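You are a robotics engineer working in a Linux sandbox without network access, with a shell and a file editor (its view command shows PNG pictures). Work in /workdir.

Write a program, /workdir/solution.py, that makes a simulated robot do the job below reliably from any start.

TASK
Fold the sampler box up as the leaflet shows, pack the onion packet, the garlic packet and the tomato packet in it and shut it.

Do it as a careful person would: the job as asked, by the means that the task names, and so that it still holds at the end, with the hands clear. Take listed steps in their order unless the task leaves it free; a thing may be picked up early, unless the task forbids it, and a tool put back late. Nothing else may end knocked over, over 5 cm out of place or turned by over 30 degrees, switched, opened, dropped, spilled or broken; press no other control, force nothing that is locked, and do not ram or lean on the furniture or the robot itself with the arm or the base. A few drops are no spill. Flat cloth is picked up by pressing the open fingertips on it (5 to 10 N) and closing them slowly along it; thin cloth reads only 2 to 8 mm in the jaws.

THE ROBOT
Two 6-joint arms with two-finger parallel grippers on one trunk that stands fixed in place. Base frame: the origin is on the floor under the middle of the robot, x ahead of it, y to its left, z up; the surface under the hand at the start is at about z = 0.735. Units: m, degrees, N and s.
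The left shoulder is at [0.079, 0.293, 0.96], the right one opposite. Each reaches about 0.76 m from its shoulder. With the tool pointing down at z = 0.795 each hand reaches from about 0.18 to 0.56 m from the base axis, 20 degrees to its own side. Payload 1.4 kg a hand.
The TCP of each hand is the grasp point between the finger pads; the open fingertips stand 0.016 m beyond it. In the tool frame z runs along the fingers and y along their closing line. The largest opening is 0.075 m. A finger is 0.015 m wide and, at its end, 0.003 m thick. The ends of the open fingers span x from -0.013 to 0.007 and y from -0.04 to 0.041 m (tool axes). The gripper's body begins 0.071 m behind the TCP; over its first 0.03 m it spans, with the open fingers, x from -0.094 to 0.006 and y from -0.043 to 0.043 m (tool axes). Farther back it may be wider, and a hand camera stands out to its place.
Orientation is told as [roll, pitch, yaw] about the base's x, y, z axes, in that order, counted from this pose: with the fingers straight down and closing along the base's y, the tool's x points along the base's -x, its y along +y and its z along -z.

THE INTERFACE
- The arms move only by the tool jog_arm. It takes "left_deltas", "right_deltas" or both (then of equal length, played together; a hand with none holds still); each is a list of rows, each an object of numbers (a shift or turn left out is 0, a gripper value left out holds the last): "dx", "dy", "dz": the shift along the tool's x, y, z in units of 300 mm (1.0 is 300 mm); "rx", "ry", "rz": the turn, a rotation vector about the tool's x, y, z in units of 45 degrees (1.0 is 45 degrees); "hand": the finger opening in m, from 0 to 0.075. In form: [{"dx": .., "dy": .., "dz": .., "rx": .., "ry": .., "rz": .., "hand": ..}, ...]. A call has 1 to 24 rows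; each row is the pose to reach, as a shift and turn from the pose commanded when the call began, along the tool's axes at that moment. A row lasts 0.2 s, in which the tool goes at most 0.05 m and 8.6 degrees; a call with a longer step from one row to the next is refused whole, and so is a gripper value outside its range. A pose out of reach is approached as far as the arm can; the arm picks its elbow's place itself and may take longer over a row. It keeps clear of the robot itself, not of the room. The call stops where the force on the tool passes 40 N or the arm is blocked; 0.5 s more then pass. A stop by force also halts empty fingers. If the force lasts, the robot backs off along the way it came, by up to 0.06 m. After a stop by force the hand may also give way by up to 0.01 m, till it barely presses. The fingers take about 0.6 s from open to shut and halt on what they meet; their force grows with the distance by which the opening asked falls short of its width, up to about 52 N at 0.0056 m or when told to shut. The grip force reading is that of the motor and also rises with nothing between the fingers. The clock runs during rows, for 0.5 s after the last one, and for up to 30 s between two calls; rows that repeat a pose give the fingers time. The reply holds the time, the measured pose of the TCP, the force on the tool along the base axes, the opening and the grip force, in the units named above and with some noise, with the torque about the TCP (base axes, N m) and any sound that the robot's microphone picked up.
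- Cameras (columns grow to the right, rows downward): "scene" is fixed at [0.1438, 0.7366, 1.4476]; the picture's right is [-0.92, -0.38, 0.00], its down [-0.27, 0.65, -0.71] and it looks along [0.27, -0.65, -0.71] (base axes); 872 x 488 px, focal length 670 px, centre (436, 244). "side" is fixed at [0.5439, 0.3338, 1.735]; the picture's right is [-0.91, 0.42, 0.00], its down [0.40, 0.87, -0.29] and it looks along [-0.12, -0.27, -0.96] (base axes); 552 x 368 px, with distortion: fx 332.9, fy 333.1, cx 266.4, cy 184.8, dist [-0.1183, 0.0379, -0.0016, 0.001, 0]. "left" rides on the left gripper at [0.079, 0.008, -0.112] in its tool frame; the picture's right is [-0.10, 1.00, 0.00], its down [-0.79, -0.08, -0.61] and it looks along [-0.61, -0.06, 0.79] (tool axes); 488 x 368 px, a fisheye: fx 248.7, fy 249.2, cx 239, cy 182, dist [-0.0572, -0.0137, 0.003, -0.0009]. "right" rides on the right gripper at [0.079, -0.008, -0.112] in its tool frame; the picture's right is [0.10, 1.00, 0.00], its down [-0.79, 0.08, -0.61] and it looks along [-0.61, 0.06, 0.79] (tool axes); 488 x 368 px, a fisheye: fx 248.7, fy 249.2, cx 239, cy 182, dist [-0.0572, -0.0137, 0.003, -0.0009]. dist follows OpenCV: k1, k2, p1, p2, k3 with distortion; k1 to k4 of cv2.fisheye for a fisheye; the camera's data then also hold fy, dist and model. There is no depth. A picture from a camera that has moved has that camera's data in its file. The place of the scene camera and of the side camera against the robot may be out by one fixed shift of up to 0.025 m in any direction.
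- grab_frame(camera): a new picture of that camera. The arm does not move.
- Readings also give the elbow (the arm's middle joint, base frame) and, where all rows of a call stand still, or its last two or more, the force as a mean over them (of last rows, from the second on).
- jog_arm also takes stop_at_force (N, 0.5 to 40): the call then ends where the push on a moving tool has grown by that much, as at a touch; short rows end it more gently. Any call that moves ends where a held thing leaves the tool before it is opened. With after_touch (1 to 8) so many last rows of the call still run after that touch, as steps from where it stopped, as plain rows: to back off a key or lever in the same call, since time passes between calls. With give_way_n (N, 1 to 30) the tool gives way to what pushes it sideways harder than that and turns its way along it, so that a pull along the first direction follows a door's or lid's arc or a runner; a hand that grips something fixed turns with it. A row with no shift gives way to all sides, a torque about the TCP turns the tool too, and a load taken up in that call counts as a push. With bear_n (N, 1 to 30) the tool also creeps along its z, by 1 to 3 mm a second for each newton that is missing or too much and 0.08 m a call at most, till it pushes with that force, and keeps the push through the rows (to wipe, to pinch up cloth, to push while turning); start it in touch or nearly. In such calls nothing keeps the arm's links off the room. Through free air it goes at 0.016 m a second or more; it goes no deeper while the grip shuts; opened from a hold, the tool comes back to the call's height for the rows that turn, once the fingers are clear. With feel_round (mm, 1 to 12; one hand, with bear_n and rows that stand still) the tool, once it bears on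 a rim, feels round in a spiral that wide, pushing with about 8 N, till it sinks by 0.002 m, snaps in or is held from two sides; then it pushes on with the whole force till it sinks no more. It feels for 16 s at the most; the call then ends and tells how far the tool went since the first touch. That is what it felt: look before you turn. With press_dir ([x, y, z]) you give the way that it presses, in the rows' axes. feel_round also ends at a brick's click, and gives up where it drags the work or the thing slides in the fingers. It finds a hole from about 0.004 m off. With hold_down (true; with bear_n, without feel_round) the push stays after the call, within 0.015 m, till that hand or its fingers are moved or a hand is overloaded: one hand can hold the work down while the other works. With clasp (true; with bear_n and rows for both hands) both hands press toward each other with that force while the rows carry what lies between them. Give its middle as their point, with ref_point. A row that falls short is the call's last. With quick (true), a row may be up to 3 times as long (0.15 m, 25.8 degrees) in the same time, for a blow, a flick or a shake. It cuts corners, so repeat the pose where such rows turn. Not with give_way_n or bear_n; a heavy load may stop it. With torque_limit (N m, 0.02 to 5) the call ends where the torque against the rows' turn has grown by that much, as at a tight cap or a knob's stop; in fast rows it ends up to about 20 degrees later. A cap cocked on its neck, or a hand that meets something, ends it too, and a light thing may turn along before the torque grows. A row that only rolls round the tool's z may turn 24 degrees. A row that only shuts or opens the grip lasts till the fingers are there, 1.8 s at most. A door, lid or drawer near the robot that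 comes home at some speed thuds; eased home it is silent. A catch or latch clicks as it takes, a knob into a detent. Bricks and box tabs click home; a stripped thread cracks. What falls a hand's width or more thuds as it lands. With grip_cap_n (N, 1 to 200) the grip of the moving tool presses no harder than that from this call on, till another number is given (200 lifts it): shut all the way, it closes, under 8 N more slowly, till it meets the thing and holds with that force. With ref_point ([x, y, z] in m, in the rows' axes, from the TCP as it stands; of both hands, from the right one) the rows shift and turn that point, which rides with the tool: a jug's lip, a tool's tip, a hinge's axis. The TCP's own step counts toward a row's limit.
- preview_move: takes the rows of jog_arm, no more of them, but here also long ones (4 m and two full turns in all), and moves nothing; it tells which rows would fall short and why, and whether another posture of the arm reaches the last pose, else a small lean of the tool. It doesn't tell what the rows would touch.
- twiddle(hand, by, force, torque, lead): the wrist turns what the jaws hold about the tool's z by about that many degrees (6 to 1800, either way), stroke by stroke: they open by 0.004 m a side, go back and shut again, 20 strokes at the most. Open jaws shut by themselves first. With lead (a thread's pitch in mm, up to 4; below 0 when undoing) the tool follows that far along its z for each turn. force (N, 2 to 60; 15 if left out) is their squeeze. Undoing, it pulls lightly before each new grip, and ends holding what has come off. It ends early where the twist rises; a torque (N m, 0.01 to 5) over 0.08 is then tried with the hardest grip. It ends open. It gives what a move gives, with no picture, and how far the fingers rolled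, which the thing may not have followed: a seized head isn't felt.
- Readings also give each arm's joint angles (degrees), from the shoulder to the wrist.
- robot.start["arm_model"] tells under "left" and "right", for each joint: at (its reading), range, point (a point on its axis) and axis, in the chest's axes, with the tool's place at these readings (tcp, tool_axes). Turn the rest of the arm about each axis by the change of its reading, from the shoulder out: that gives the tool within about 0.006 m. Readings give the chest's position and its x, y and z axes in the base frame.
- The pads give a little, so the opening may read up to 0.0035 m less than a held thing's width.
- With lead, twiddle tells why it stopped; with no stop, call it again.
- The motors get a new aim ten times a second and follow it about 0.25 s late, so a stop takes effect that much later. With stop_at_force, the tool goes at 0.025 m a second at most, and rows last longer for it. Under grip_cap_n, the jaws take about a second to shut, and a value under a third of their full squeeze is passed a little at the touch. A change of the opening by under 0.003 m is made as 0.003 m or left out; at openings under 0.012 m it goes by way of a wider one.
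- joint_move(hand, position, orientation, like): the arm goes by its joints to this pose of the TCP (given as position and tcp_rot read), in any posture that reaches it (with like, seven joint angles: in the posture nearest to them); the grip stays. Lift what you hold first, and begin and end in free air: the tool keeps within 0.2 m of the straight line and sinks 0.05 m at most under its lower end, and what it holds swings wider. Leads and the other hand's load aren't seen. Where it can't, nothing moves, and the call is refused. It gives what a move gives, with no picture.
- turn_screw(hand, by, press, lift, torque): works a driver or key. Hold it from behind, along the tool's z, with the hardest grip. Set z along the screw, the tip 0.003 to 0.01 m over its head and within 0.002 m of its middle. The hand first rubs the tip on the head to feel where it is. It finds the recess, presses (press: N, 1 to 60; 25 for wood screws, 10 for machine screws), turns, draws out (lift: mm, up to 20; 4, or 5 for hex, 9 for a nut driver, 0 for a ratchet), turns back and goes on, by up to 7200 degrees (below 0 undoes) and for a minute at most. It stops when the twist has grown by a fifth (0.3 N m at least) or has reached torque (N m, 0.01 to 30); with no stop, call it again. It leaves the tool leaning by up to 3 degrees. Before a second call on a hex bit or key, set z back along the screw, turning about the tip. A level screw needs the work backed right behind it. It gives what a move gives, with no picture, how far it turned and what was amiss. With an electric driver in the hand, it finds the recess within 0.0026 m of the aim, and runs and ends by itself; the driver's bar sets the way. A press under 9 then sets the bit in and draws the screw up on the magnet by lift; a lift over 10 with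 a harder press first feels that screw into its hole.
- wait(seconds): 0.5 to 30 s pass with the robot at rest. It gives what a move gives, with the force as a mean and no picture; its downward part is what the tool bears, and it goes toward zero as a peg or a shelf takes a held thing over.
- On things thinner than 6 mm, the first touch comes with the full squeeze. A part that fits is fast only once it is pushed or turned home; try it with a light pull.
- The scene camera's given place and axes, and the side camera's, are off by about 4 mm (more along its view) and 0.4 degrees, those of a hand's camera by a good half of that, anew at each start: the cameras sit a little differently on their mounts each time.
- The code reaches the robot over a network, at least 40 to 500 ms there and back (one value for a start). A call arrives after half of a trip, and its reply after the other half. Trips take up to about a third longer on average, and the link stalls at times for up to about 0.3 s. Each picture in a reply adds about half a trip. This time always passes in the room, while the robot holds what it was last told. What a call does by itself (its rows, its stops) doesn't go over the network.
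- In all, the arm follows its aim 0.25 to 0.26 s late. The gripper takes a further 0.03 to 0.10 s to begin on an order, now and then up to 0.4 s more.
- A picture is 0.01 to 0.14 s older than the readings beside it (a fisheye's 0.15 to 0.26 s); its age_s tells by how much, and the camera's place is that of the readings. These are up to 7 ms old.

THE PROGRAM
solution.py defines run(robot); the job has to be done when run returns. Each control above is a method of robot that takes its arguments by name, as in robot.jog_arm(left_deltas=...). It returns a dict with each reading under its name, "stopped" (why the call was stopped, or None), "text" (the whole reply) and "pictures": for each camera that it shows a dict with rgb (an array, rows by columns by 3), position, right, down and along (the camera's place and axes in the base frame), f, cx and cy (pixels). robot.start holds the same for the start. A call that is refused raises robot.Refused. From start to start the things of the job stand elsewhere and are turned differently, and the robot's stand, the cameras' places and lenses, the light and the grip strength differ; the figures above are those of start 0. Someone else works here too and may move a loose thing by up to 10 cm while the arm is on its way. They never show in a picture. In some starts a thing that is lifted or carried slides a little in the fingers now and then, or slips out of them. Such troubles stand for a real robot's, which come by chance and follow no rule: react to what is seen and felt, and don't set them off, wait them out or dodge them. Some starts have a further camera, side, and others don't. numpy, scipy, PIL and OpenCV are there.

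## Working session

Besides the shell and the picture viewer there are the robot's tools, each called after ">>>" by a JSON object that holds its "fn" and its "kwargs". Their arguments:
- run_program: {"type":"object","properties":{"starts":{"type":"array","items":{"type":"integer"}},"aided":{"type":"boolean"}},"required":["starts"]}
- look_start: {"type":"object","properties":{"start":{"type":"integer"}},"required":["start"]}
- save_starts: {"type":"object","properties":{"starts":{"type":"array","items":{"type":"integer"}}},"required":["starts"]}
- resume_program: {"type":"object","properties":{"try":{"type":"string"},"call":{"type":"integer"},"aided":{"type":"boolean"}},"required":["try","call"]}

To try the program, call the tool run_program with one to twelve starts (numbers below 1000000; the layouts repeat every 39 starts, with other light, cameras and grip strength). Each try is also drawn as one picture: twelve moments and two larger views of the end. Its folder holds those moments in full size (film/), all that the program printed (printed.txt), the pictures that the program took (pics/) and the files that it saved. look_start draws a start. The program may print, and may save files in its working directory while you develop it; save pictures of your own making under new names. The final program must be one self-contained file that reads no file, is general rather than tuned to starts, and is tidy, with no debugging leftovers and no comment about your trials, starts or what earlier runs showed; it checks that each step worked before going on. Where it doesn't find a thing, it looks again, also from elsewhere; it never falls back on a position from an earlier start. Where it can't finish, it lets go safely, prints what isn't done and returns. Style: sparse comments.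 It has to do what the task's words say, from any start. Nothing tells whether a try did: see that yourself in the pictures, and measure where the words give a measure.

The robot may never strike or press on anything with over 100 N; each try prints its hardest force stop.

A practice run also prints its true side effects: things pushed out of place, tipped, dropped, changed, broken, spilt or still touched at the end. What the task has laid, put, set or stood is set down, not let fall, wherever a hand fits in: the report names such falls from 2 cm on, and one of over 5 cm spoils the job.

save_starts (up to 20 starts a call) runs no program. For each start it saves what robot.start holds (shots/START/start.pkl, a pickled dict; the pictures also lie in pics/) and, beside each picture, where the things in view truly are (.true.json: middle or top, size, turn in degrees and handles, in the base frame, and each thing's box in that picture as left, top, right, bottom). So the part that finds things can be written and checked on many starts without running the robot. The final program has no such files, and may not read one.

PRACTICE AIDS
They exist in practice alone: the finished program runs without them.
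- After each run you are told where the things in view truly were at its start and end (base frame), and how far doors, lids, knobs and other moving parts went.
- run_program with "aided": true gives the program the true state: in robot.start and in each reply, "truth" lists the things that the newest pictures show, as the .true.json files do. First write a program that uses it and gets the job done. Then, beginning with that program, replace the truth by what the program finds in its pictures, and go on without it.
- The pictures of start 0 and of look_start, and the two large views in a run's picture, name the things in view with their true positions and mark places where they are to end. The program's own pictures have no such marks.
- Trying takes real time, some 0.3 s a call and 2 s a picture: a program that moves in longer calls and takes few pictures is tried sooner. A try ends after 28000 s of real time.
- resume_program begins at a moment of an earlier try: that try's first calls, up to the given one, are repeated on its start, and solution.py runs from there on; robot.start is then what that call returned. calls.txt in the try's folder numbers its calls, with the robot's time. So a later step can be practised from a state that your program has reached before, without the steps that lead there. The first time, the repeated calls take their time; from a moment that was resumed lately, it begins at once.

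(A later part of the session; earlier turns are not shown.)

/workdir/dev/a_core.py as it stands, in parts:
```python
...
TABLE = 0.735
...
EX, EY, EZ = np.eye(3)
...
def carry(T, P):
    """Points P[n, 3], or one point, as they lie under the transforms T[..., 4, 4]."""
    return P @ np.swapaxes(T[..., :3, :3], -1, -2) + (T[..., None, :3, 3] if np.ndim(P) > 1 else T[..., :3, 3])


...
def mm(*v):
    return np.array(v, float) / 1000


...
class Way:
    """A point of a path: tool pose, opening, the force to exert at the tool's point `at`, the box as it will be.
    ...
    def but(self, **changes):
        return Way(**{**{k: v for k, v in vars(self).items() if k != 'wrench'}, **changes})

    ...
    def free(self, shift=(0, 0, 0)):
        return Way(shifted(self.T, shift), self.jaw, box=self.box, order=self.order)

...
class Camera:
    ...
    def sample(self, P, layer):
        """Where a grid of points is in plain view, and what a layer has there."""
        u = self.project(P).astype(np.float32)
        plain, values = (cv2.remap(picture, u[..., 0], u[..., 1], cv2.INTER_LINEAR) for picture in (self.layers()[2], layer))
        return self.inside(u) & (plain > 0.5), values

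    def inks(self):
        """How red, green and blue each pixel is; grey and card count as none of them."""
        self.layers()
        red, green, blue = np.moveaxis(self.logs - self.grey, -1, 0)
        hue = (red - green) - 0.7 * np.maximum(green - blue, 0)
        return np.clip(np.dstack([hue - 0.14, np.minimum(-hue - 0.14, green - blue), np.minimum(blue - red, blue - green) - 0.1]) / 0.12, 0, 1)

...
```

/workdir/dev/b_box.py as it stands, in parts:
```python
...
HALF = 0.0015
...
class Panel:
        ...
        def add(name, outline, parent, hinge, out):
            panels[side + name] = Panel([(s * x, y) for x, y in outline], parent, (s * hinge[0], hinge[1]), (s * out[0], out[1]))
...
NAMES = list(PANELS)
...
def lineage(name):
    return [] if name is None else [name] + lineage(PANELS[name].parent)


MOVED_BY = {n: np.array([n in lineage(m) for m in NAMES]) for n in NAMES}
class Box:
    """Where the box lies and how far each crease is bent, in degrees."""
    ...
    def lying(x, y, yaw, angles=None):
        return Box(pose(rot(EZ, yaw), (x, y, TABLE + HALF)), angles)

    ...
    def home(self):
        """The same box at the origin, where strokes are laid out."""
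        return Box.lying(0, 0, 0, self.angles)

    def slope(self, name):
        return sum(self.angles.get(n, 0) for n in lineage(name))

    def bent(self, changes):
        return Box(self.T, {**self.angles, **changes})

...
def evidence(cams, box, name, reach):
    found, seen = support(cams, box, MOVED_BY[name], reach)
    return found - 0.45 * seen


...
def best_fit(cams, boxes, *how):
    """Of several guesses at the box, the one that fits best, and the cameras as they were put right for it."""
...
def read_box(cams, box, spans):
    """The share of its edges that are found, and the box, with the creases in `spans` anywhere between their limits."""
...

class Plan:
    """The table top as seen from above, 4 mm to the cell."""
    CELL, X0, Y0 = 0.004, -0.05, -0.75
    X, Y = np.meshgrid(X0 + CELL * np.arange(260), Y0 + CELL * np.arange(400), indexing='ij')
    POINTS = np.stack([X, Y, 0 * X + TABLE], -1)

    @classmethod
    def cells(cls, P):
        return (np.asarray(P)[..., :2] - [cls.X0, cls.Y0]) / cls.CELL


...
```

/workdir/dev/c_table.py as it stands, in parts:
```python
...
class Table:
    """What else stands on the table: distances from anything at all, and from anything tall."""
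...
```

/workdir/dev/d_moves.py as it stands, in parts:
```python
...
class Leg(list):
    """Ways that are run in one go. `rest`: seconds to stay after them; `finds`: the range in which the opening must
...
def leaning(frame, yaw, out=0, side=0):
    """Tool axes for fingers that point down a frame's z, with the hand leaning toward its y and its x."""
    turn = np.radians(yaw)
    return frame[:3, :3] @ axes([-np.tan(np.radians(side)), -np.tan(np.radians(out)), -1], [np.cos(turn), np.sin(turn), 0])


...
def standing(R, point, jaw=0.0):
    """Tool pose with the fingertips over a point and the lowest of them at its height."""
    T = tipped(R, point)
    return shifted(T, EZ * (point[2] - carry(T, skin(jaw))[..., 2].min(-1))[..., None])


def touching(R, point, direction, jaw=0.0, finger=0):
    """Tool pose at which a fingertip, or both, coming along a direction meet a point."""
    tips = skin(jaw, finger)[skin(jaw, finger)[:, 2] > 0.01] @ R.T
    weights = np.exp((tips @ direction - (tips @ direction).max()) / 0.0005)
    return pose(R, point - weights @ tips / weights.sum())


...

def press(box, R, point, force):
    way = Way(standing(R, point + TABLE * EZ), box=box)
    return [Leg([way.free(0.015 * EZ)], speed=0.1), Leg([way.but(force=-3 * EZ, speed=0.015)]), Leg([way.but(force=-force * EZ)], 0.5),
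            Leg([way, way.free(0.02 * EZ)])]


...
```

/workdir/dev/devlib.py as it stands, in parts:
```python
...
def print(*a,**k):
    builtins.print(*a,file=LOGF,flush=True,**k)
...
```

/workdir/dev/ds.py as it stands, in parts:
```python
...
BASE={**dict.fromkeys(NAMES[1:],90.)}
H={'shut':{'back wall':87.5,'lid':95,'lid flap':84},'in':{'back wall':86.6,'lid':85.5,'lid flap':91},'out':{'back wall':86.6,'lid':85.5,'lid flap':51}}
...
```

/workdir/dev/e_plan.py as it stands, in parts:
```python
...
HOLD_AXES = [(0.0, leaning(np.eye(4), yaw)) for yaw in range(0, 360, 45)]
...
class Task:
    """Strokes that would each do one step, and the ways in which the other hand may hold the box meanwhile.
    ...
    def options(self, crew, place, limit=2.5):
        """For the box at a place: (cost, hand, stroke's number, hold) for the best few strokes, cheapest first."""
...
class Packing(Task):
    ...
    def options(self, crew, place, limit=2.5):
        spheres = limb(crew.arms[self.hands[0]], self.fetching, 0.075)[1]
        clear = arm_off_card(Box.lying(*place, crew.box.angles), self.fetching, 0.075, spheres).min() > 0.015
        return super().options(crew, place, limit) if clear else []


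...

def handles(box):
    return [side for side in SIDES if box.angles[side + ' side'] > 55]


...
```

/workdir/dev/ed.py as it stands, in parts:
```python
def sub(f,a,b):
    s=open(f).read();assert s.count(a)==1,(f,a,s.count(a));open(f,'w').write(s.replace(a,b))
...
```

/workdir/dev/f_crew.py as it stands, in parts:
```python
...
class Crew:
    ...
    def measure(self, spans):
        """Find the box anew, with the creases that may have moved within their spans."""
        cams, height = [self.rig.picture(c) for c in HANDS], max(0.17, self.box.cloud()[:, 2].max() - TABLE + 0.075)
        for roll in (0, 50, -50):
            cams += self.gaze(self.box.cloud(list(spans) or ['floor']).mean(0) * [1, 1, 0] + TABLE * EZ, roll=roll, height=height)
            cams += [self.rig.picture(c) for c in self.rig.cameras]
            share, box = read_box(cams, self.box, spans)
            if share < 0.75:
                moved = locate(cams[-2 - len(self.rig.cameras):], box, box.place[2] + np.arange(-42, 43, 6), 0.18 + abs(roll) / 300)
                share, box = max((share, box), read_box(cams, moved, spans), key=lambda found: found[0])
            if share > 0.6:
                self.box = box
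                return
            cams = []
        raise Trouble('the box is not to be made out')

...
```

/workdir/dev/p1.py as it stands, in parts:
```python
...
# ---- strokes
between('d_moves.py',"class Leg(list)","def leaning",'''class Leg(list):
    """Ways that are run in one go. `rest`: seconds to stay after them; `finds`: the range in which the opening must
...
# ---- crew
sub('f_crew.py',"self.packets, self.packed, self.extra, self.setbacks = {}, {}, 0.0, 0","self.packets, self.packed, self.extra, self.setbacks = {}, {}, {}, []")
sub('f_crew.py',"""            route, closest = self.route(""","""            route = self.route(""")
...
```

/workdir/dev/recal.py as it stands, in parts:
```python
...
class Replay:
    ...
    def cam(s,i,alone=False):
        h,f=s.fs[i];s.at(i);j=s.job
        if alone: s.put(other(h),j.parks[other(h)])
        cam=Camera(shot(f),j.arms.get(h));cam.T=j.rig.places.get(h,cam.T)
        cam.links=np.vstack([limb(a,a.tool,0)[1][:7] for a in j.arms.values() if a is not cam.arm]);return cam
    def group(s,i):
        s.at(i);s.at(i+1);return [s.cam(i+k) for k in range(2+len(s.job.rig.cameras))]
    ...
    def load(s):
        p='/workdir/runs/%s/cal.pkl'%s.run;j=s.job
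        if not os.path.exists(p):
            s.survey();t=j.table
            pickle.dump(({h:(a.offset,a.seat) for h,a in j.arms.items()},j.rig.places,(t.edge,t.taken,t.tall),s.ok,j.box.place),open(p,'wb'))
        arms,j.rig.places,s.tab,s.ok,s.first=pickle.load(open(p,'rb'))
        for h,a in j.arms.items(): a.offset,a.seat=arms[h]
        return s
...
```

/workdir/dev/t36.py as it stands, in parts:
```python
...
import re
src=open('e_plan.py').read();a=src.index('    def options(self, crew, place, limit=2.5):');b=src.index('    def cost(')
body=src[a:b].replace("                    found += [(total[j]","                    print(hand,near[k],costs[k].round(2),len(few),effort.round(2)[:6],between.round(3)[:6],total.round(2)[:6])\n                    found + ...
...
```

```bash
cd /workdir/dev && cat devlib.py; echo -----; cat recal.py; echo ----; cat off.py; cat fin.py; cat c_reach.py
```

```text
import pickle,builtins,time,zlib
SHORT={'left side':'LS','right side':'RS','left back ear':'LB','right back ear':'RB','left front ear':'LF','right front ear':'RF','front wall':'F','wall top':'T','inner wall':'I','back wall':'B','lid':'L','left lid wing':'LW','right lid wing':'RW','lid flap':'P'}
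TRUTH={};FRESH=[]
I=lambda v:','.join(str(int(round(x))) for x in v)
def tangles(): return {n:TRUTH['sampler box '+n]['now'] for n in SHORT if 'sampler box '+n in TRUTH}
def tbox():
    t=TRUTH['sampler box'];return Box.lying(*t['centre'][:2],t['yaw'],{**dict.fromkeys(SHORT,0.),**tangles()})
def astr(a): return ' '.join(f'{SHORT[k]}{round(v)}'+'?'*('sampler box '+k not in FRESH) for k,v in a.items() if abs(v)>=1)
def show(rig,tag,hands=HANDS):
    b=TRUTH.get('sampler box')
    print(tag,astr(tangles()),'|',b and I(list(np.array(b['centre'])*1000)+[b['yaw'],b['tilt']]),*['%s e%s'%(h[0].upper(),I((rig.arms[h].tool-rig.arms[h].goal)[:3,3]*1000)) for h in hands])
LOG=[];CAMS=[];CREW=[]
_init=Crew.__init__
def init(self,robot):
    _init(self,robot);CREW[:]=[self]
Crew.__init__=init
_take=Rig.take
def take(self,reply):
    r=_take(self,reply)
    TRUTH.update({t['name']:t for t in reply.get('truth',[])});FRESH[:]=[t['name'] for t in reply.get('truth',[])]
    LOG.append(dict(r={k:v for k,v in reply.items() if k not in('pictures',)},arms={h:dict(q=a.q,qc=a.q_cmd,qg=a.q_goal,way=a.way,w=a.wrench,tool=a.tool,goal=a.goal,jaw=a.jaw) for h,a in self.arms.items()},box=CREW and CREW[0].box and (CREW[0].box.place.tolist(),{k:float(v) for k,v in CREW[0].box.angles.items()})))
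    return r
Rig.take=take
_picture=Rig.picture
def picture(self,camera):
    c=_picture(self,camera)
    CAMS.append(dict(name=camera,T=c.T.copy(),links=c.links,mount=getattr(c,'mount',None),truth=dict(TRUTH),t=self.reply['t']))
    return c
Rig.picture=picture
LOGF=open('log.txt','w')
def print(*a,**k):
    builtins.print(*a,file=LOGF,flush=True,**k)
def run(robot):
    import traceback
    np.set_printoptions(precision=1,suppress=True,linewidth=200)
    TRUTH.update({t['name']:t for t in robot.start.get('truth',[])})
    try: main(robot)
    except Exception: print(traceback.format_exc()[-900:])
    finally: pickle.dump((dict(robot.start,pictures=None),LOG,CAMS,MEAS),open('log.pkl','wb'))
def resume(robot,live=False):
    crew=Job(robot);d=STATES[min(STATES,key=lambda t:abs(t-robot.start['t']))]
    if TRUTH: TRUTH.update({**d['truth'],**TRUTH})
    crew.rig.reply=robot.start;crew.before=tangles()
    for h,arm in crew.arms.items(): arm.offset,arm.seat=np.array(d[h][0]),np.array(d[h][1])
    crew.rig.places={k:np.array(v) for k,v in d['places'].items()};crew.box=Box.lying(*d['place'],d['angles']);crew.packets={k:np.array(v) for k,v in d['packets'].items()};crew.rig.clicks=d['clicks'];crew.packed=d.get('packed',{})
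    tall=np.arange(260)[:,None]>=np.array(d['tall'])[None];crew.table=Table(d['edge'],np.unpackbits(np.frombuffer(zlib.decompress(d['low']),np.uint8)).reshape(260,400)>0,tall)
    for h,arm in crew.arms.items():
        a=d['arms'][h];arm.q_cmd,arm.q_goal,arm.way,arm.wrench=(np.array(a[k]) for k in ('qc','qg','way','w'));arm.cmd=arm.fk(arm.q_cmd);arm.synced=True;arm.jaw=a['jaw'] or (arm.opening>.02)*arm.opening
    mark(crew,'r')
    return crew
def mark(crew,tag):
    d={h:(a.offset.tolist(),a.seat.tolist()) for h,a in crew.arms.items()};d.update(places={k:v.tolist() for k,v in crew.rig.places.items()},place=crew.box.place.tolist(),angles={k:float(v) for k,v in crew.box.angles.items()})
    t=crew.table;d.update(packets={k:v.tolist() for k,v in crew.packets.items()},clicks=crew.rig.clicks,packed={k:float(v) for k,v in crew.packed.items()},edge=float(t.edge),tall=(260-t.tall.sum(0)).tolist(),low=zlib.compress(np.packbits(t.taken&~t.tall).tobytes()))
    open('state_%s.py'%tag,'w').write('STATE=%r\n'%d);print('mark',tag,'t',crew.rig.reply['t'])
_approach=Crew.approach
def approach(crew,task):
    t0=time.process_time();hand,legs,paths=r=_approach(crew,task);Rb=crew.box.T[:3,:3];T=paths[1][hand][0].T;hold=paths[0].get(other(hand),[None])[0];crew.before=tangles()
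    print('>',task.name,hand,'z',I(T[:3,2]@Rb*100),'x',I(T[:3,0]@Rb*100),'hold',hold and I(carry(inv(crew.box.T)@hold.T,TIP)*1000),'err',I(shift_to(tbox().place,crew.box.place)*[1e3,1e3,1]) if TRUTH else '','t',crew.rig.reply['t'],'cpu %.1f'%(time.process_time()-t0))
    return r
Crew.approach=approach
_run=Crew.run;VERBOSE=[0]
def run_leg(crew,hand,leg,path,persist):
    n=len(LOG)
    try: _run(crew,hand,leg,path,persist)
    finally:
        if VERBOSE[0]>1: [crew.rig.picture(c) for c in (other(hand),'scene')]
        arm,w,Rb=crew.arms[hand],path[hand][-1],crew.box.T[:3,:3];now=tangles()
        snd=[l for e in LOG[n:] for l in e['r']['text'].splitlines() if 'heard' in l]
        snd+=['LEFT' for e in LOG[n:] if persist and 'left the tool' in str(e['r']['stopped'])]
        if VERBOSE[0] or snd: print('   jaw %.1f/%.1f g%.0f'%(arm.opening*1e3,w.jaw*1e3,crew.rig.reply[hand+'_grip_force']),'e',I((carry(arm.tool,w.at)-carry(w.T,w.at))@Rb*1e3),'F',I(arm.force@Rb),'x',I(crew.extra.values()),'lag',round(gap(arm.seen,arm.cmd)[0]*1e3),astr({k:v for k,v in now.items() if abs(v-crew.before.get(k,0))>2}),*snd,*(['aid e',I((carry(crew.arms[other(hand)].tool,TIP)-carry(path[other(hand)][-1].T,TIP))@Rb*1e3),'box',I((tbox().T[:3,3]-crew.box.T[:3,3])@Rb*1e3),TRUTH['sampler box']['tilt']] if leg[-1].aid else []))
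Crew.run=run_leg
_slide=Crew.slide
def slide_(crew,target):
    v=VERBOSE[0];VERBOSE[0]=0;r=_slide(crew,target);VERBOSE[0]=v
    if r: print('  slid',r,I(target[-1]*[1e3,1e3,1]),'->',I(crew.box.place*[1e3,1e3,1]))
    return r
Crew.slide=slide_

CHEAT=[0];MEAS=[]
_measure=Job.measure
def measure(crew,spans,*a,**k):
    n=len(CAMS);before=crew.box;t0=time.process_time();_measure(crew,spans,*a,**k);b=crew.box
    MEAS.append(dict(cams=list(range(n,len(CAMS))),place=before.place,angles=before.angles,spans=spans,got=b.angles,truth=dict(TRUTH),t=crew.rig.reply['t']))
    if not TRUTH: return print('  =',' '.join('%s%.0f'%(SHORT[k],b.angles[k]) for k in spans),I(b.place*[1e3,1e3,1]))
    t=tbox();bad={k:v for k,v in t.angles.items() if abs(v-b.angles[k])>6}
    print('  =',' '.join('%s%.0f/%.0f'%(SHORT[k],b.angles[k],t.angles[k]) for k in spans),'| off:',' '.join('%s%.0f/%.0f'%(SHORT[k],b.angles[k],v) for k,v in bad.items() if k not in spans),'|',I(t.place*[1e3,1e3,1]),'err',I(shift_to(t.place,b.place)*[1e3,1e3,1]),'tilt',TRUTH['sampler box']['tilt'],'cpu %.1f'%(time.process_time()-t0))
    if CHEAT[0]: crew.box=b.bent(bad)
Job.measure=measure
_recover=Job.recover
def recover(crew):
    import sys,traceback;e=sys.exc_info()[1]
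    if e is not None and not isinstance(e,Trouble): print('BUG',traceback.format_exc()[-700:])
    print('!',str(e).replace('out of reach, approached as far as the arm can','').replace('; the commanded pose is now the measured one','')[:120],astr(tangles()),'t',crew.rig.reply['t']);_recover(crew)
Job.recover=recover
_read=read_box
def read_box(cams,box,spans):
    r=_read(cams,box,spans)
    if r[0]<.75: print('  share %.2f'%r[0],len(cams),I(r[1].place*[1e3,1e3,1]),TRUTH and I(tbox().place*[1e3,1e3,1]))
    return r
def tpacket(n):
    t=TRUTH[n+' packet'];return pose(rot(EZ,t['yaw']),np.array(t['centre'])-.01*EZ)
_seek=Job.seek
def seek(crew,n):
    r=_seek(crew,n)
    if TRUTH: print('  seen',n,I(carry(inv(crew.box.T),r[:3,3])*1e3),'true',I(carry(inv(tbox().T),tpacket(n)[:3,3])*1e3),round(wrap(TRUTH[n+' packet']['yaw']-tbox().place[2])),TRUTH[n+' packet']['tilt'])
    return r
Job.seek=seek
def chain(crew,first=0,last=99):
    for i,step in list(enumerate(crew.steps()))[first:last]:
        amiss=crew.carry_out(step)
        if amiss: raise amiss
        mark(crew,str(i))
    crew.recover();crew.rig.rest(10);crew.rig.picture('scene');TRUTH and show(crew.rig,'end',[])
def resume2(robot):
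    p=np.array(robot.grab_frame(camera='scene')['pictures']['scene']['position']);d=min(STATES.values(),key=lambda d:np.abs(p-d['scene']).max());print(d['run'])
    crew=Job(robot);crew.rig.reply=robot.start;crew.rig.cameras=list(d['places'])
    for h,arm in crew.arms.items(): arm.offset,arm.seat=np.array(d[h][0]),np.array(d[h][1])
    crew.rig.places={k:np.array(v) for k,v in d['places'].items()};crew.rig.clicks=1
    tall=np.arange(260)[:,None]>=np.array(d['tall'])[None];crew.table=Table(d['edge'],np.unpackbits(np.frombuffer(zlib.decompress(d['low']),np.uint8)).reshape(260,400)>0,tall)
    for h,arm in crew.arms.items(): crew.rig.jump(h,shifted(arm.tool,.01*EZ))
    for c in ('left','right',*crew.rig.cameras):
        TRUTH.update({t['name']:t for t in robot.grab_frame(camera=c).get('truth',[])})
    t=TRUTH.get('sampler box') or TRUTH['sampler box inside'];TRUTH.setdefault('sampler box',dict(t,centre=t.get('centre',t.get('top')),tilt=0))
    crew.box=Box.lying(*TRUTH['sampler box']['centre'][:2],t['yaw'],{**dict.fromkeys(SHORT,90.),**tangles()});crew.before=tangles()
    crew.measure({});return crew
-----
# offline replay of a final build's survey from its saved pictures
import glob,json,os,pickle,sys,time
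exec(''.join(open(f).read() for f in sorted(glob.glob('/workdir/dev/[a-g]_*.py'))))
class Fake:
    def __init__(s,n): s.start=pickle.load(open('/workdir/shots/%s/start.pkl'%n,'rb'))
def files(run):
    fs=sorted(glob.glob('/workdir/runs/%s/pics/*.png'%run),key=lambda f:int(os.path.basename(f).split('_')[0]))
    return [(os.path.basename(f)[:-4].split('_')[1],f) for f in fs if '/000_' not in f]
def shot(f):
    s=json.load(open(f[:-3]+'json'));s['rgb']=cv2.imread(f)[...,::-1].copy();return s
def camT(s): return pose(Rot.from_matrix(np.column_stack([s['right'],s['down'],s['along']])).as_matrix(),s['position'])
class Replay:
    def __init__(s,run):
        s.run=run;s.job=Job(Fake(run.split('start')[1]));s.fs=files(run);st=s.job.rig.robot.start
        s.mount={h:inv(a.seen)@camT(st['pictures'][h]) for h,a in s.job.arms.items()}
    def put(s,h,T):
        a=s.job.arms[h];a.seen=T;a.q=a.ik(T,posture(a,T)[0])[0]
    def at(s,i):
        h,f=s.fs[i]
        if h in HANDS: s.put(h,camT(json.load(open(f[:-3]+'json')))@inv(s.mount[h]))
    def cam(s,i,alone=False):
        h,f=s.fs[i];s.at(i);j=s.job
        if alone: s.put(other(h),j.parks[other(h)])
        cam=Camera(shot(f),j.arms.get(h));cam.T=j.rig.places.get(h,cam.T)
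        cam.links=np.vstack([limb(a,a.tool,0)[1][:7] for a in j.arms.values() if a is not cam.arm]);return cam
    def group(s,i):
        s.at(i);s.at(i+1);return [s.cam(i+k) for k in range(2+len(s.job.rig.cameras))]
    def groups(s):
        names=[h for h,_ in s.fs];want=['left','right']+s.job.rig.cameras
        return [i for i in range(len(names)) if names[i:i+len(want)]==want]
    def survey(s):
        j=s.job;rig=j.rig;s.at(1);near=[s.cam(0),s.cam(1)];nf=len(rig.cameras);i=2
        for h in HANDS: s.put(h,j.parks[h])
        fixed=[[s.cam(i+k)] for k in range(nf)];i+=nf;cams=[]
        j.box=locate(near+[x[0] for x in fixed],Box.lying(.4,.1,0),range(-180,180,6),.6)
        for h in HANDS:
            cams+=[s.cam(i+k,True) for k in range(4)];i+=4
            for k in range(nf): fixed[k].append(s.cam(i+k))
            i+=nf
        cams=[max(x,key=lambda cam:support([cam],j.box)[1]*(1.3 if cam is x[0] else 1)) for x in fixed]+cams
        j.box=fit(cams,j.box,reaches=(24,16,10,6,4,3,2,2),sway=(.0015,.005),arms=list(j.arms.values()))
        s.ok=min(agreement(cams[-4:],j.box),agreement(cams[-8:-4],j.box))
        rig.places={c:cam.T for c,cam in zip(rig.cameras,cams)}
        j.packets={n:find_packet(cams,n,(.48,-.15),.36,.004)[0] for n in PACKETS}
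        j.table=map_table(cams,j.box,j.packets.values())
    def load(s):
        p='/workdir/runs/%s/cal.pkl'%s.run;j=s.job
        if not os.path.exists(p):
            s.survey();t=j.table
            pickle.dump(({h:(a.offset,a.seat) for h,a in j.arms.items()},j.rig.places,(t.edge,t.taken,t.tall),s.ok,j.box.place),open(p,'wb'))
        arms,j.rig.places,s.tab,s.ok,s.first=pickle.load(open(p,'rb'))
        for h,a in j.arms.items(): a.offset,a.seat=arms[h]
        return s
if __name__=='__main__':
    for run in sys.argv[1:]:
        r=Replay(run).load();print(run,round(r.ok,2),np.round(r.first,3),*[np.round(np.degrees(a.offset),1) for a in r.job.arms.values()],flush=True)
----
import sys,os,glob,json,pickle,time
sys.path.insert(0,'/workdir')
for _f in sorted(glob.glob('/workdir/dev/[a-g]_*.py')): exec(compile(open(_f).read(),_f,'exec'))
from rect import truth
np.set_printoptions(precision=1,suppress=True,linewidth=180)
def start(i): return pickle.load(open(f'/workdir/shots/{i}/start.pkl','rb'))
def draw(cam,box,s=1.5):
    im=cv2.resize(cam.rgb,None,fx=s,fy=s);e=Edges(cam,box);o,st,cl=e.search(1.5)
    for u,f,x in zip(e.u,e.free,st): cv2.circle(im,tuple(((u+.5)*s).astype(int)),1,((0,255,0) if f else (0,200,255)) if x>.5 else (255,0,0),-1)
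    return im
def sheet(ims,cols,name='/workdir/pics/r.png'):
    H=min(i.shape[0] for i in ims);ims=[cv2.resize(i,(i.shape[1]*H//i.shape[0],H),interpolation=cv2.INTER_AREA) for i in ims]
    rows=[np.hstack(ims[i:i+cols]) for i in range(0,len(ims),cols)];W=max(r.shape[1] for r in rows)
    cv2.imwrite(name,np.vstack([np.pad(r,((0,0),(0,W-r.shape[1]),(0,0))) for r in rows])[...,::-1])
def loadpic(f):
    d=json.load(open(f[:-4]+'.json'));d['rgb']=cv2.imread(f)[...,::-1].copy();return d
def runcams(d):
    """cameras of a run, as they were made in it"""
    st,LOG,CAMS=pickle.load(open(d+'/log.pkl','rb'))[:3];fs=[f for f in sorted(glob.glob(d+'/pics/*.png'),key=lambda f:int(os.path.basename(f).split('_')[0])) if not os.path.basename(f).startswith('000_')]
    arms={h:Arm(h,st) for h in HANDS};out=[]
    for f,c in zip(fs,CAMS):
        e=[e for e in LOG if e['r']['t']<=c['t']][-1]
        for a in arms.values(): a.read(e['r'])
        cam=Camera(loadpic(f),arms.get(c['name']));cam.links=c['links'];cam.info=c;cam.file=f;out.append(cam)
    return arms,out
def truebox(th):
    t=th['sampler box'];return Box.lying(*t['centre'][:2],t['yaw'],{n:th.get('sampler box '+n,{}).get('now',0.) for n in NAMES[1:]})
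import sys,glob,cv2,numpy as np,os,re
run=sys.argv[1]
def num(f): return int(os.path.basename(f).split('_')[0])
def colour(im):
    h=cv2.cvtColor(im,cv2.COLOR_BGR2HSV)
    return ((h[...,1]>120)&(h[...,2]>70)&((h[...,0]<5)|(h[...,0]>35))).sum()
tiles=[]
for d in sorted(glob.glob('/workdir/runs/%s_start*'%run)):
    hands=sorted([f for f in glob.glob(d+'/pics/*.png') if re.search('_(left|right).png',f)],key=num)
    last=hands[-2:]
    cand=hands[-16:-4]
    # the latest pictures in which coloured packets show
    sc=[colour(cv2.imread(f)) for f in cand]
    ok=[f for f,s in zip(cand,sc) if s>0.55*max(sc)]
    for f in (ok[-1],last[0] if len(sys.argv)<3 else last[1]):
        im=cv2.imread(f); im=cv2.resize(im,(400,302),interpolation=cv2.INTER_AREA)
        cv2.putText(im,d.split('start')[1]+' '+os.path.basename(f)[:-4],(4,16),0,.55,(0,255,255),2)
        tiles.append(im)
while len(tiles)%4: tiles.append(tiles[0]*0)
cv2.imwrite('/workdir/pics/r.png',np.vstack([np.hstack(tiles[i:i+4]) for i in range(0,len(tiles),4)]))


# ---------------------------------------------------------------- reach and clearance

WRIST, HEEL = mm(-43.7, 0, -166.5), mm(-83, 0, -82)
BODY = np.array([(-18, 22, -88, 28), (-18, -22, -88, 28), (-70, 22, -88, 30), (-70, -22, -88, 30), (-44, 0, -118, 36),
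                 (-44, 0, -160, 38), (8, 0, -128, 16), (34, 0, -126, 15), (58, 0, -124, 15), (85, 0, -122, 23)]) / 1000
FINGER = np.array([(0, 2, 8, 9), (-8, 3, -9, 16), (-19, 7, -33, 24), (-16, 12, -58, 24), (-58, 12, -56, 27)]) / 1000
HAND = np.vstack([BODY, FINGER, FINGER * [1, -1, 1, 1]])
ARM_RADII = np.array([45, 45, 50, 42, 42, 42, 47, 45, 44]) / 1000
STAND_FRONT, STAND_TOP = 0.162, 0.9


@lru_cache(maxsize=256)
def skin(jaw, finger=0):
    """Points on one finger (1 or -1, by its side in y) or on both, in tool axes."""
    z = np.r_[16:-14:-2.0, -14:-67:-4.0]
    back, thick = np.interp(z, [-60, -42, 16], [-94, -55, -6]), np.interp(z, [-65, -15, 16], [25, 8, 3])
    return np.vstack([np.c_[7 + (back - 7) * u, s * (500 * jaw + thick * v), z]
                      for s in ([finger] if finger else [-1, 1]) for u, v in ((0, 0), (0, 1), (0.5, 1), (1, 1), (1, 0))]) / 1000


def balls(T, jaw):
    """The hand at poses T[..., 4, 4] as spheres (x, y, z, radius)."""
    spread = np.multiply.outer(jaw, np.outer([0] * 10 + [0.5] * 5 + [-0.5] * 5, EY))
    centres = carry(T, HAND[:, :3] + spread)
    return np.concatenate([centres, np.broadcast_to(HAND[:, 3:], centres.shape[:-1] + (1,))], -1)


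def posture(arm, T):
    """Closed-form joint angles for tool poses T[..., 4, 4], the degrees to spare, and sphere centres along the arm."""
    side = 1 if arm.name == 'right' else -1
    X, Z, W = T[..., :3, 0], T[..., :3, 2], T[..., :3, 3] + T[..., :3, :3] @ WRIST
    foot = np.array([*arm.points[0, :2], arm.points[1, 2]])
    azimuth = np.arctan2(W[..., 1] - foot[1], W[..., 0] - foot[0])
    u = np.stack([np.cos(azimuth), np.sin(azimuth), 0 * azimuth], -1)

    def towards(angle):
        return u * np.sin(angle)[..., None] + EZ * np.cos(angle)[..., None]
    pitch = np.arctan2((Z * u).sum(-1), Z[..., 2]) % (2 * np.pi)
    swing = np.arccos(np.clip(side * (Z * np.cross(EZ, u)).sum(-1), -1, 1))
    n = towards(pitch - np.pi / 2)
    roll = side * np.arctan2(-(np.cross(n, X) * Z).sum(-1), -(n * X).sum(-1))
    S, K = foot + 0.02 * u, W - 0.0739 * towards(pitch)
    r, h = ((K - S) * u).sum(-1), (K - S)[..., 2]
    a, b = 0.264, 0.2522
    cos = (r * r + h * h - a * a - b * b) / (2 * a * b)
    bend = np.arccos(np.clip(cos, -1, 1))
    lift = np.arctan2(r, h) - np.arctan2(b * np.sin(bend), a + b * np.cos(bend))
    elbow = bend + np.radians(13.76)
    q = np.stack([side * azimuth, lift, elbow, pitch - lift - elbow, swing, roll], -1)
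    spare = np.degrees(np.minimum(q - arm.limits[:, 0], arm.limits[:, 1] - q).min(-1))
    spare = np.minimum(spare, np.degrees(bend) - 22 - 100 * np.maximum(cos - 1, 0))
    spare = np.minimum(spare, 68 - np.abs(np.degrees(swing) - 90))
    E = S + a * towards(lift)
    chain = [S + (E - S) * k / 3 for k in (1, 2, 3)] + [E + (K - E) * k / 4 for k in (1, 2, 3, 4)] + [W, W + 0.05 * n]
    return q, spare, np.stack(chain, -2)


def limb(arm, T, jaw):
    """Degrees to spare, and spheres that cover the arm and its hand, for poses T[..., 4, 4]."""
    _, spare, chain = posture(arm, T)
    links = np.concatenate([chain, np.broadcast_to(ARM_RADII[:, None], chain.shape[:-1] + (1,))], -1)
    spheres = np.concatenate([links, balls(T, jaw)], -2)
    stand = (np.maximum(spheres[..., 0] - STAND_FRONT, spheres[..., 2] - STAND_TOP) - spheres[..., 3])[..., 6:].min(-1)
    return np.minimum(spare, 4 + 800 * stand), spheres


def exerting(arm, T, wrench, jaw):
    """What it costs an arm to exert wrenches at poses T[..., 4, 4], and its spheres as they stand and as commanded."""
    q, (spare, spheres) = posture(arm, T)[0], limb(arm, T, jaw)
    yielding, share = arm.bearable(q, wrench)
    left, asked = limb(arm, arm.fk(q + yielding), jaw)
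    cramped = np.maximum(0.3 - np.linalg.norm(T[..., :2, 3] - arm.points[0, :2], axis=-1), 0) * np.linalg.norm(wrench, axis=-1) / 2
    cost = np.maximum(1 - spare / 25, 0) ** 2 + 2 * (1 - share) + cramped ** 2
    return np.where((spare > 4) & (left > 3), cost, np.inf), np.stack([spheres, asked], -3)


def apart(A, B):
    """Least distance between two sets of spheres."""
    a, b = A[..., :3], B[..., :3]
    square = (a * a).sum(-1)[..., :, None] + (b * b).sum(-1)[..., None, :] - 2 * a @ np.swapaxes(b, -1, -2)
    return (np.sqrt(np.maximum(square, 0)) - A[..., :, None, 3] - B[..., None, :, 3]).min((-1, -2))


def off_card(box, P, radii=0, skip=()):
    """Least distance of points P[..., n, 3] from the box's panels."""
    best = np.full(P.shape[:-2], 1.0)
    for name in NAMES:
        if name not in skip:
            F = box.frames[name]
            local = (P - F[:3, 3]) @ F[:3, :3]
            d = np.hypot(np.maximum(PANELS[name].outside(local), 0), local[..., 2]) - HALF - radii
            best = np.minimum(best, d.min(-1))
    return best


def hand_off_card(box, T, jaw, skip=(), touch=()):
    """Clearance of a hand from the card. The fingers may meet the panels in `touch`, nothing counts against `skip`."""
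    fingers = off_card(box, carry(T, skin(jaw)), 0.001, (*skip, *touch))
    return np.minimum(fingers, off_card(box, carry(T, BODY[:, :3]), BODY[:, 3], skip))


def arm_off_card(box, T, jaw, spheres):
    return np.minimum(hand_off_card(box, T, jaw), off_card(box, spheres[..., 4:9, :3], spheres[..., 4:9, 3]))
```

```bash
cd /workdir/dev && cat > pc2.py <<'E'
from ds import *
from multiprocessing import Pool
GRID=np.mgrid[-.08:.08:.002,.124:.236:.002,0:1].transpose(1,2,3,0)[:,:,0]-[0,0,HALF]
LS=np.arange(77.5,106,2.5)
def agree(views,box):
    P=carry(box.frames['lid'],GRID);S=[]
    for v in views:
        ok,ink=v.sample(P,v.red);S.append((ok,cv2.GaussianBlur(ink*ok,(0,0),1.0)))
    out=[]
    for (a,x),(b,y) in itertools.combinations(S,2):
        m=a&b
        if m.sum()<200: out.append(0);continue
        x,y=x[m]-x[m].mean(),y[m]-y[m].mean()
        out.append((x@y)/(np.sqrt((x@x)*(y@y))+1.0))
    return np.array(out)
def one(item):
    run,g,lab,places=item
    r=Replay(run).load();cams=r.group(g)
    for c in cams: c.red=c.inks()[...,0].astype(np.float32)
    b0=Box.lying(*places[0],{**BASE,**H['shut']})
    res={}
    b,views=best_fit(cams,[b0],(),(16,10,6,4,3,2,2))
    res['fit']=np.array([agree(views,b.bent({'lid':L})) for L in LS])
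    res['raw']=np.array([agree(cams,b.bent({'lid':L})) for L in LS])
    still=np.array([not set(lineage(n))&{'lid'} for n in NAMES])
    b,views=best_fit(cams,[b0],(),(16,10,6,4,3,2,2),still)
    res['still']=np.array([agree(views,b.bent({'lid':L})) for L in LS])
    return run,g,lab,res
if __name__=='__main__':
    with Pool(4) as p: R=p.map(one,pickle.load(open('ds.pkl','rb')))
    pickle.dump(R,open('pc2.pkl','wb'))
    for k in ('fit','raw','still'):
        print(k)
        for lab in ('shut','?','in','out'):
            print(' ',lab,' '.join('%.0f(%.2f)'%(LS[x[3][k].mean(1).argmax()],x[3][k].mean(1).max()) for x in R if x[2]==lab))
E
nproc; time python3 pc2.py
```

```text
2
fit
  shut 95(0.92) 95(0.91) 95(0.95) 95(0.82) 95(0.73) 95(0.83) 95(0.88) 98(0.59) 95(0.84) 95(0.77) 95(0.94) 95(0.83) 95(0.90) 95(0.80) 95(0.47) 95(0.44) 95(0.91) 95(0.48) 95(0.73) 95(0.45) 95(0.85) 95(0.89) 95(0.90) 95(0.73) 95(0.94) 95(0.53) 95(0.66) 95(0.82) 95(0.94) 95(0.86) 95(0.72) 95(0.90) 95(0.90) 95(0.69) 95(0.76) 95(0.76) 95(0.48) 95(0.47) 95(0.87) 95(0.85) 95(0.87) 95(0.84) 95(0.81) 95(0.55) 95(0.78) 95(0.69) 95(0.71) 95(0.80) 95(0.79) 95(0.45) 95(0.85) 98(0.58) 95(0.90) 95(0.85) 95(0.93) 95(0.91)
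  ? 80(0.88)
  in 85(0.54) 85(0.76)
  out 80(0.73) 82(0.71) 82(0.69) 85(0.53) 85(0.71)
raw
  shut 95(0.76) 98(0.89) 98(0.91) 95(0.62) 92(0.43) 98(0.71) 95(0.78) 98(0.62) 95(0.83) 98(0.76) 95(0.89) 102(0.46) 98(0.81) 95(0.79) 95(0.65) 95(0.39) 98(0.79) 95(0.43) 98(0.72) 98(0.45) 95(0.64) 100(0.44) 95(0.90) 98(0.74) 95(0.76) 95(0.65) 98(0.61) 98(0.78) 95(0.93) 98(0.86) 95(0.61) 95(0.84) 95(0.86) 95(0.65) 95(0.64) 98(0.76) 95(0.46) 95(0.44) 95(0.84) 98(0.73) 100(0.70) 100(0.72) 95(0.67) 95(0.46) 100(0.72) 98(0.57) 95(0.68) 95(0.81) 92(0.74) 95(0.50) 98(0.83) 98(0.55) 95(0.66) 92(0.75) 98(0.73) 98(0.70)
  ? 78(0.86)
  in 85(0.56) 88(0.70)
  out 80(0.84) 82(0.85) 82(0.85) 85(0.85) 88(0.72)
still
  shut 95(0.92) 95(0.92) 95(0.96) 95(0.83) 95(0.73) 95(0.86) 95(0.89) 95(0.62) 95(0.86) 95(0.78) 95(0.93) 95(0.85) 95(0.91) 95(0.83) 95(0.47) 95(0.35) 95(0.93) 95(0.51) 95(0.79) 95(0.46) 95(0.86) 95(0.91) 95(0.92) 95(0.75) 95(0.95) 95(0.63) 95(0.67) 95(0.83) 95(0.94) 95(0.89) 95(0.71) 95(0.90) 95(0.90) 95(0.68) 95(0.63) 95(0.65) 95(0.48) 95(0.47) 95(0.90) 95(0.86) 95(0.88) 95(0.85) 95(0.82) 95(0.56) 95(0.79) 95(0.71) 95(0.71) 95(0.83) 95(0.82) 95(0.55) 95(0.86) 95(0.58) 95(0.91) 95(0.67) 95(0.94) 95(0.91)
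  ? 80(0.88)
  in 85(0.54) 85(0.75)
  out 80(0.76) 82(0.76) 82(0.76) 85(0.56) 85(0.69)
real	0m26.590s
user	0m51.444s
sys	0m0.609s
```

```bash
cd /workdir/dev && cat ed.py && python3 - <<'E'
from ed import sub
sub('b_box.py','''class Plan:
''','''def read_lid(cams, box):
    """A lid that is down shows few edges. It lies at the angle at which its red print falls together in all views."""
    face = np.mgrid[-0.08:0.08:0.002, 0.124:0.236:0.002, 0:1][..., 0].transpose(1, 2, 0) - HALF * EZ
    down, cams = best_fit(cams, [box.bent({'back wall': 87.5, 'lid': 95, 'lid flap': 84})], (), (16, 10, 6, 4, 3, 2, 2), ~MOVED_BY['lid'])
    reds = [np.float32(cam.inks()[..., 0]) for cam in cams]

    def likeness(tried):
        views = [cam.sample(carry(tried.frames['lid'], face), red) for cam, red in zip(cams, reds)]
        views, total = [(seen, cv2.GaussianBlur(red * seen, (0, 0), 1)) for seen, red in views], 0
        for (seen_a, a), (seen_b, b) in itertools.combinations(views, 2):
            if np.sum(seen_a & seen_b) > 200:
                a, b = (red[seen_a & seen_b] - red[seen_a & seen_b].mean() for red in (a, b))
                total += a @ b / (np.sqrt((a @ a) * (b @ b)) + 1)
        return total
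    down = max((down.bent({'lid': angle}) for angle in np.arange(70, 101, 2.5)), key=likeness)
    if likeness(down) < 0.5:
        return box
    return max((down.bent({'lid flap': angle}) for angle in range(20, 96, 3)), key=lambda tried: evidence(cams, tried, 'lid flap', 2))


class Plan:
''')
E
cat > pc3.py <<'E'
from ds import *
from multiprocessing import Pool
SP={'back wall': (22, 92), 'lid': (-6, 100), 'lid flap': (0, 100)}
def one(item):
    run,g,lab,places=item
    r=Replay(run).load();cams=r.group(g)
    b0=Box.lying(*places[0],{**BASE,'back wall':60,'lid':56,'lid flap':55})
    sh,b=read_box(cams,b0,SP);t0=time.process_time()
    c=read_lid(cams,b)
    return run,g,lab,[b.angles[k] for k in SP],[c.angles[k] for k in SP],sh,time.process_time()-t0
if __name__=='__main__':
    with Pool(2) as p: R=p.map(one,pickle.load(open('ds.pkl','rb')))
    for lab in ('shut','?','in','out'):
        print(' ',lab,' '.join('%.0f>%.0f,%.0f'%(x[3][0]+x[3][1],x[4][1],x[4][2]) for x in R if x[2]==lab))
    print(max(x[-1] for x in R))
E
time python3 pc3.py
```

```text
def sub(f,a,b):
    s=open(f).read();assert s.count(a)==1,(f,a,s.count(a));open(f,'w').write(s.replace(a,b))
def between(f,a,b,new):
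    s=open(f).read();i=s.index(a);j=s.index(b,i) if b else len(s);open(f,'w').write(s[:i]+new+s[j:])
  shut 178>95,56 175>95,62 176>95,56 178>95,29 178>95,59 177>95,35 177>95,56 177>95,59 177>95,62 176>95,62 184>95,59 178>95,59 176>95,62 177>95,62 178>95,59 180>95,59 178>95,65 177>95,68 178>95,56 178>95,68 178>95,65 177>95,71 178>95,59 176>95,32 178>95,62 180>95,62 179>95,56 179>95,38 179>95,68 179>95,65 177>95,29 176>95,62 178>95,59 180>95,62 177>95,71 176>95,56 177>95,56 177>95,56 177>95,68 176>95,68 179>95,53 178>95,56 177>95,62 179>95,35 175>95,62 179>95,26 175>95,62 179>95,59 175>95,59 175>95,68 177>95,56 177>95,71 175>95,59 176>95,71 177>95,41 177>95,53
  ? 183>80,71
  in 177>85,62 177>85,62
  out 169>80,68 173>82,95 172>82,95 173>85,68 173>85,56
0.3325630530000012
real	4m0.415s
user	7m53.420s
sys	0m0.782s
```

```bash
cd /workdir/dev && python3 - <<'E'
from ed import sub
sub('b_box.py','''    if likeness(down) < 0.5:
        return box
    return max((down.bent({'lid flap': angle}) for angle in range(20, 96, 3)), key=lambda tried: evidence(cams, tried, 'lid flap', 2))
''','''    return down if likeness(down) > 0.5 else box
''')
sub('f_crew.py','''                self.box = box
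                return
            cams = []''','''                self.box = read_lid(cams, box) if 'lid' in spans and box.slope('lid') > 155 else box
                return
            cams = []''')
sub('d_moves.py','''def press(box, R, point, force):
    way = Way(standing(R, point + TABLE * EZ), box=box)
    return [Leg([way.free(0.015 * EZ)], speed=0.1), Leg([way.but(force=-3 * EZ, speed=0.015)]), Leg([way.but(force=-force * EZ)], 0.5),
            Leg([way, way.free(0.02 * EZ)])]
''','''def press(box, R, point, force, above=0.015):
    way = Way(standing(R, point + TABLE * EZ), box=box)
    return [Leg([way.free(above * EZ)], speed=0.1), Leg([way.but(force=-3 * EZ, speed=0.015)]), Leg([way.but(force=-force * EZ)], 0.5),
            Leg([way, way.free((above + 0.005) * EZ)])]
''')
open('d_moves.py','a').write('''

def pry_lid(box, R, spot):
    """Closed fingers get under a flap that has stayed outside, and raise it until the lid springs open."""
    def way(y, z, lid):
        return Way(touching(R, mm(spot, y, z) + TABLE * EZ, EY), box=box.bent({'lid': lid, 'lid flap': 50}))
    return [Leg([way(-102, 60, 85)], speed=0.1), Leg([way(-102, 18, 85)]), Leg([way(-74, 18, 85), way(-73, 60, 72), way(-70, 95, 56)], speed=0.03),
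            Leg([way(-85, 95, 56), way(-104, 95, 56)])]
''')
sub('e_plan.py','''def handles(box):''','''def settle_task(box):
    strokes = [(cost + abs(x) / 300, press(box.home.bent({'lid': 95}), R, mm(x, -42, 44), 10, 0.035)) for x in (-30, 0, 30) for cost, R in HOLD_AXES[:72:3]]
    return Task(['lid', 'lid flap'], strokes)


def pry_task(box):
    strokes = [(((lean - 32) / 20) ** 2 + (side / 40) ** 2 + abs(x) / 300, pry_lid(box.home, leaning(np.eye(4), yaw, -lean, side), x))
               for x, yaw, lean, side in itertools.product((-30, 0, 30), (0, 90, 180), (22, 32), (0, 14, -14, 28, -28))]
    return Task(['lid flap', 'front wall'], strokes)


def handles(box):''')
E
cat > pc4.py <<'E'
from ds import *
seen=set()
for run,g,lab,places in pickle.load(open('ds.pkl','rb')):
    if run in seen: continue
    seen.add(run)
    r=Replay(run).load();j=r.job;e,taken,tall=r.tab;j.table=Table(e,taken&~tall,tall)
    j.box=Box.lying(*places[0],{**BASE,'back wall':87.5,'lid':85,'lid flap':84,'left side':87,'right side':87})
    if len(seen)==1: ts=[settle_task(j.box),pry_task(j.box)];print([len(t.strokes) for t in ts])
    o=[t.options(j,j.box.place,4) for t in ts]
    print(run[4:],np.round(j.box.place*[1e3,1e3,1]),[(round(x[0][0],2),x[0][1][0],len(x)) if x else None for x in o])
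E
time python3 pc4.py
```

```text
[72, 90]
start118 [320.  81.   1.] [(np.float64(0.06), 'l', 12), (np.float64(0.04), 'r', 12)]
start120 [451. -52.  18.] [(np.float64(0.06), 'r', 8), (np.float64(0.17), 'r', 6)]
start121 [352.  80.  -2.] [(np.float64(0.06), 'l', 12), (np.float64(0.14), 'r', 10)]
start123 [347.  74.  33.] [(np.float64(0.06), 'l', 12), None]
start124 [385.  46.  36.] [(np.float64(0.05), 'l', 12), (np.float64(0.17), 'r', 6)]
start125 [314. 119. -15.] [(np.float64(0.06), 'l', 12), (np.float64(0.14), 'r', 12)]
start126 [347.  79.   1.] [(np.float64(0.06), 'l', 12), (np.float64(0.04), 'r', 12)]
start127 [382.  29.  34.] [(np.float64(0.05), 'l', 12), None]
start128 [373. 107. -19.] [(np.float64(0.06), 'l', 12), (np.float64(0.04), 'r', 12)]
start129 [416.  71. -10.] [(np.float64(0.06), 'l', 12), (np.float64(0.04), 'r', 11)]
start131 [356. 117.  12.] [(np.float64(0.06), 'l', 12), (np.float64(0.04), 'r', 12)]
start132 [355.  71.  -1.] [(np.float64(0.06), 'l', 12), (np.float64(0.04), 'r', 12)]
start190 [365. 116.  27.] [(np.float64(0.06), 'l', 12), (np.float64(0.3), 'r', 4)]
start191 [281.   3.  -3.] [(np.float64(0.01), 'r', 12), (np.float64(0.14), 'r', 6)]
start192 [349.  34. -19.] [(np.float64(0.03), 'r', 12), (np.float64(0.04), 'r', 11)]
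start194 [349.  81.  -1.] [(np.float64(0.06), 'l', 12), (np.float64(0.04), 'r', 12)]
start196 [310.  81.  -3.] [(np.float64(0.06), 'l', 12), (np.float64(0.04), 'r', 9)]
start199 [381.  76.  -1.] [(np.float64(0.06), 'l', 12), (np.float64(0.04), 'r', 8)]
start202 [342.  29. 162.] [(np.float64(0.0), 'l', 12), (np.float64(0.03), 'l', 6)]
start205 [348.  98. -16.] [(np.float64(0.06), 'l', 12), (np.float64(0.04), 'r', 12)]
start208 [413. -10.   1.] [(np.float64(0.06), 'r', 12), (np.float64(0.04), 'r', 6)]
start213 [313.  34.  17.] [(np.float64(0.01), 'r', 12), (np.float64(0.14), 'r', 6)]
start217 [479. 125.   7.] [(np.float64(0.07), 'l', 8), None]
start223 [ 451.   24. -163.] [(np.float64(0.06), 'l', 12), (np.float64(0.04), 'l', 6)]
start11978 [316. 114. -18.] [(np.float64(0.06), 'l', 12), (np.float64(0.14), 'r', 12)]
start13004 [316. 113. -15.] [(np.float64(0.06), 'l', 12), (np.float64(0.14), 'r', 12)]
start2242 [454.  75.   1.] [(np.float64(0.06), 'r', 12), (np.float64(0.04), 'r', 6)]
start30327 [418.  67.  21.] [(np.float64(0.06), 'l', 12), (np.float64(0.17), 'r', 6)]
start3457 [377. 118.  17.] [(np.float64(0.06), 'l', 12), (np.float64(0.27), 'r', 6)]
start351066 [387. 119.  30.] [(np.float64(0.06), 'l', 12), None]
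start39523 [336. 107.  20.] [(np.float64(0.06), 'l', 12), (np.float64(0.04), 'r', 6)]
start5070 [310.  94.  18.] [(np.float64(0.06), 'l', 12), (np.float64(0.04), 'r', 6)]
start585037 [420. 162.  -1.] [(np.float64(0.06), 'l', 10), (np.float64(0.04), 'r', 12)]
start780449 [353.  79.  18.] [(np.float64(0.06), 'l', 12), (np.float64(0.04), 'r', 6)]
start8231 [319. 139. -18.] [(np.float64(0.06), 'l', 12), (np.float64(0.14), 'r', 12)]
start97523 [402. 142. -12.] [(np.float64(0.06), 'l', 12), (np.float64(0.04), 'r', 12)]
real	0m1.485s
user	0m1.603s
sys	0m0.064s
```

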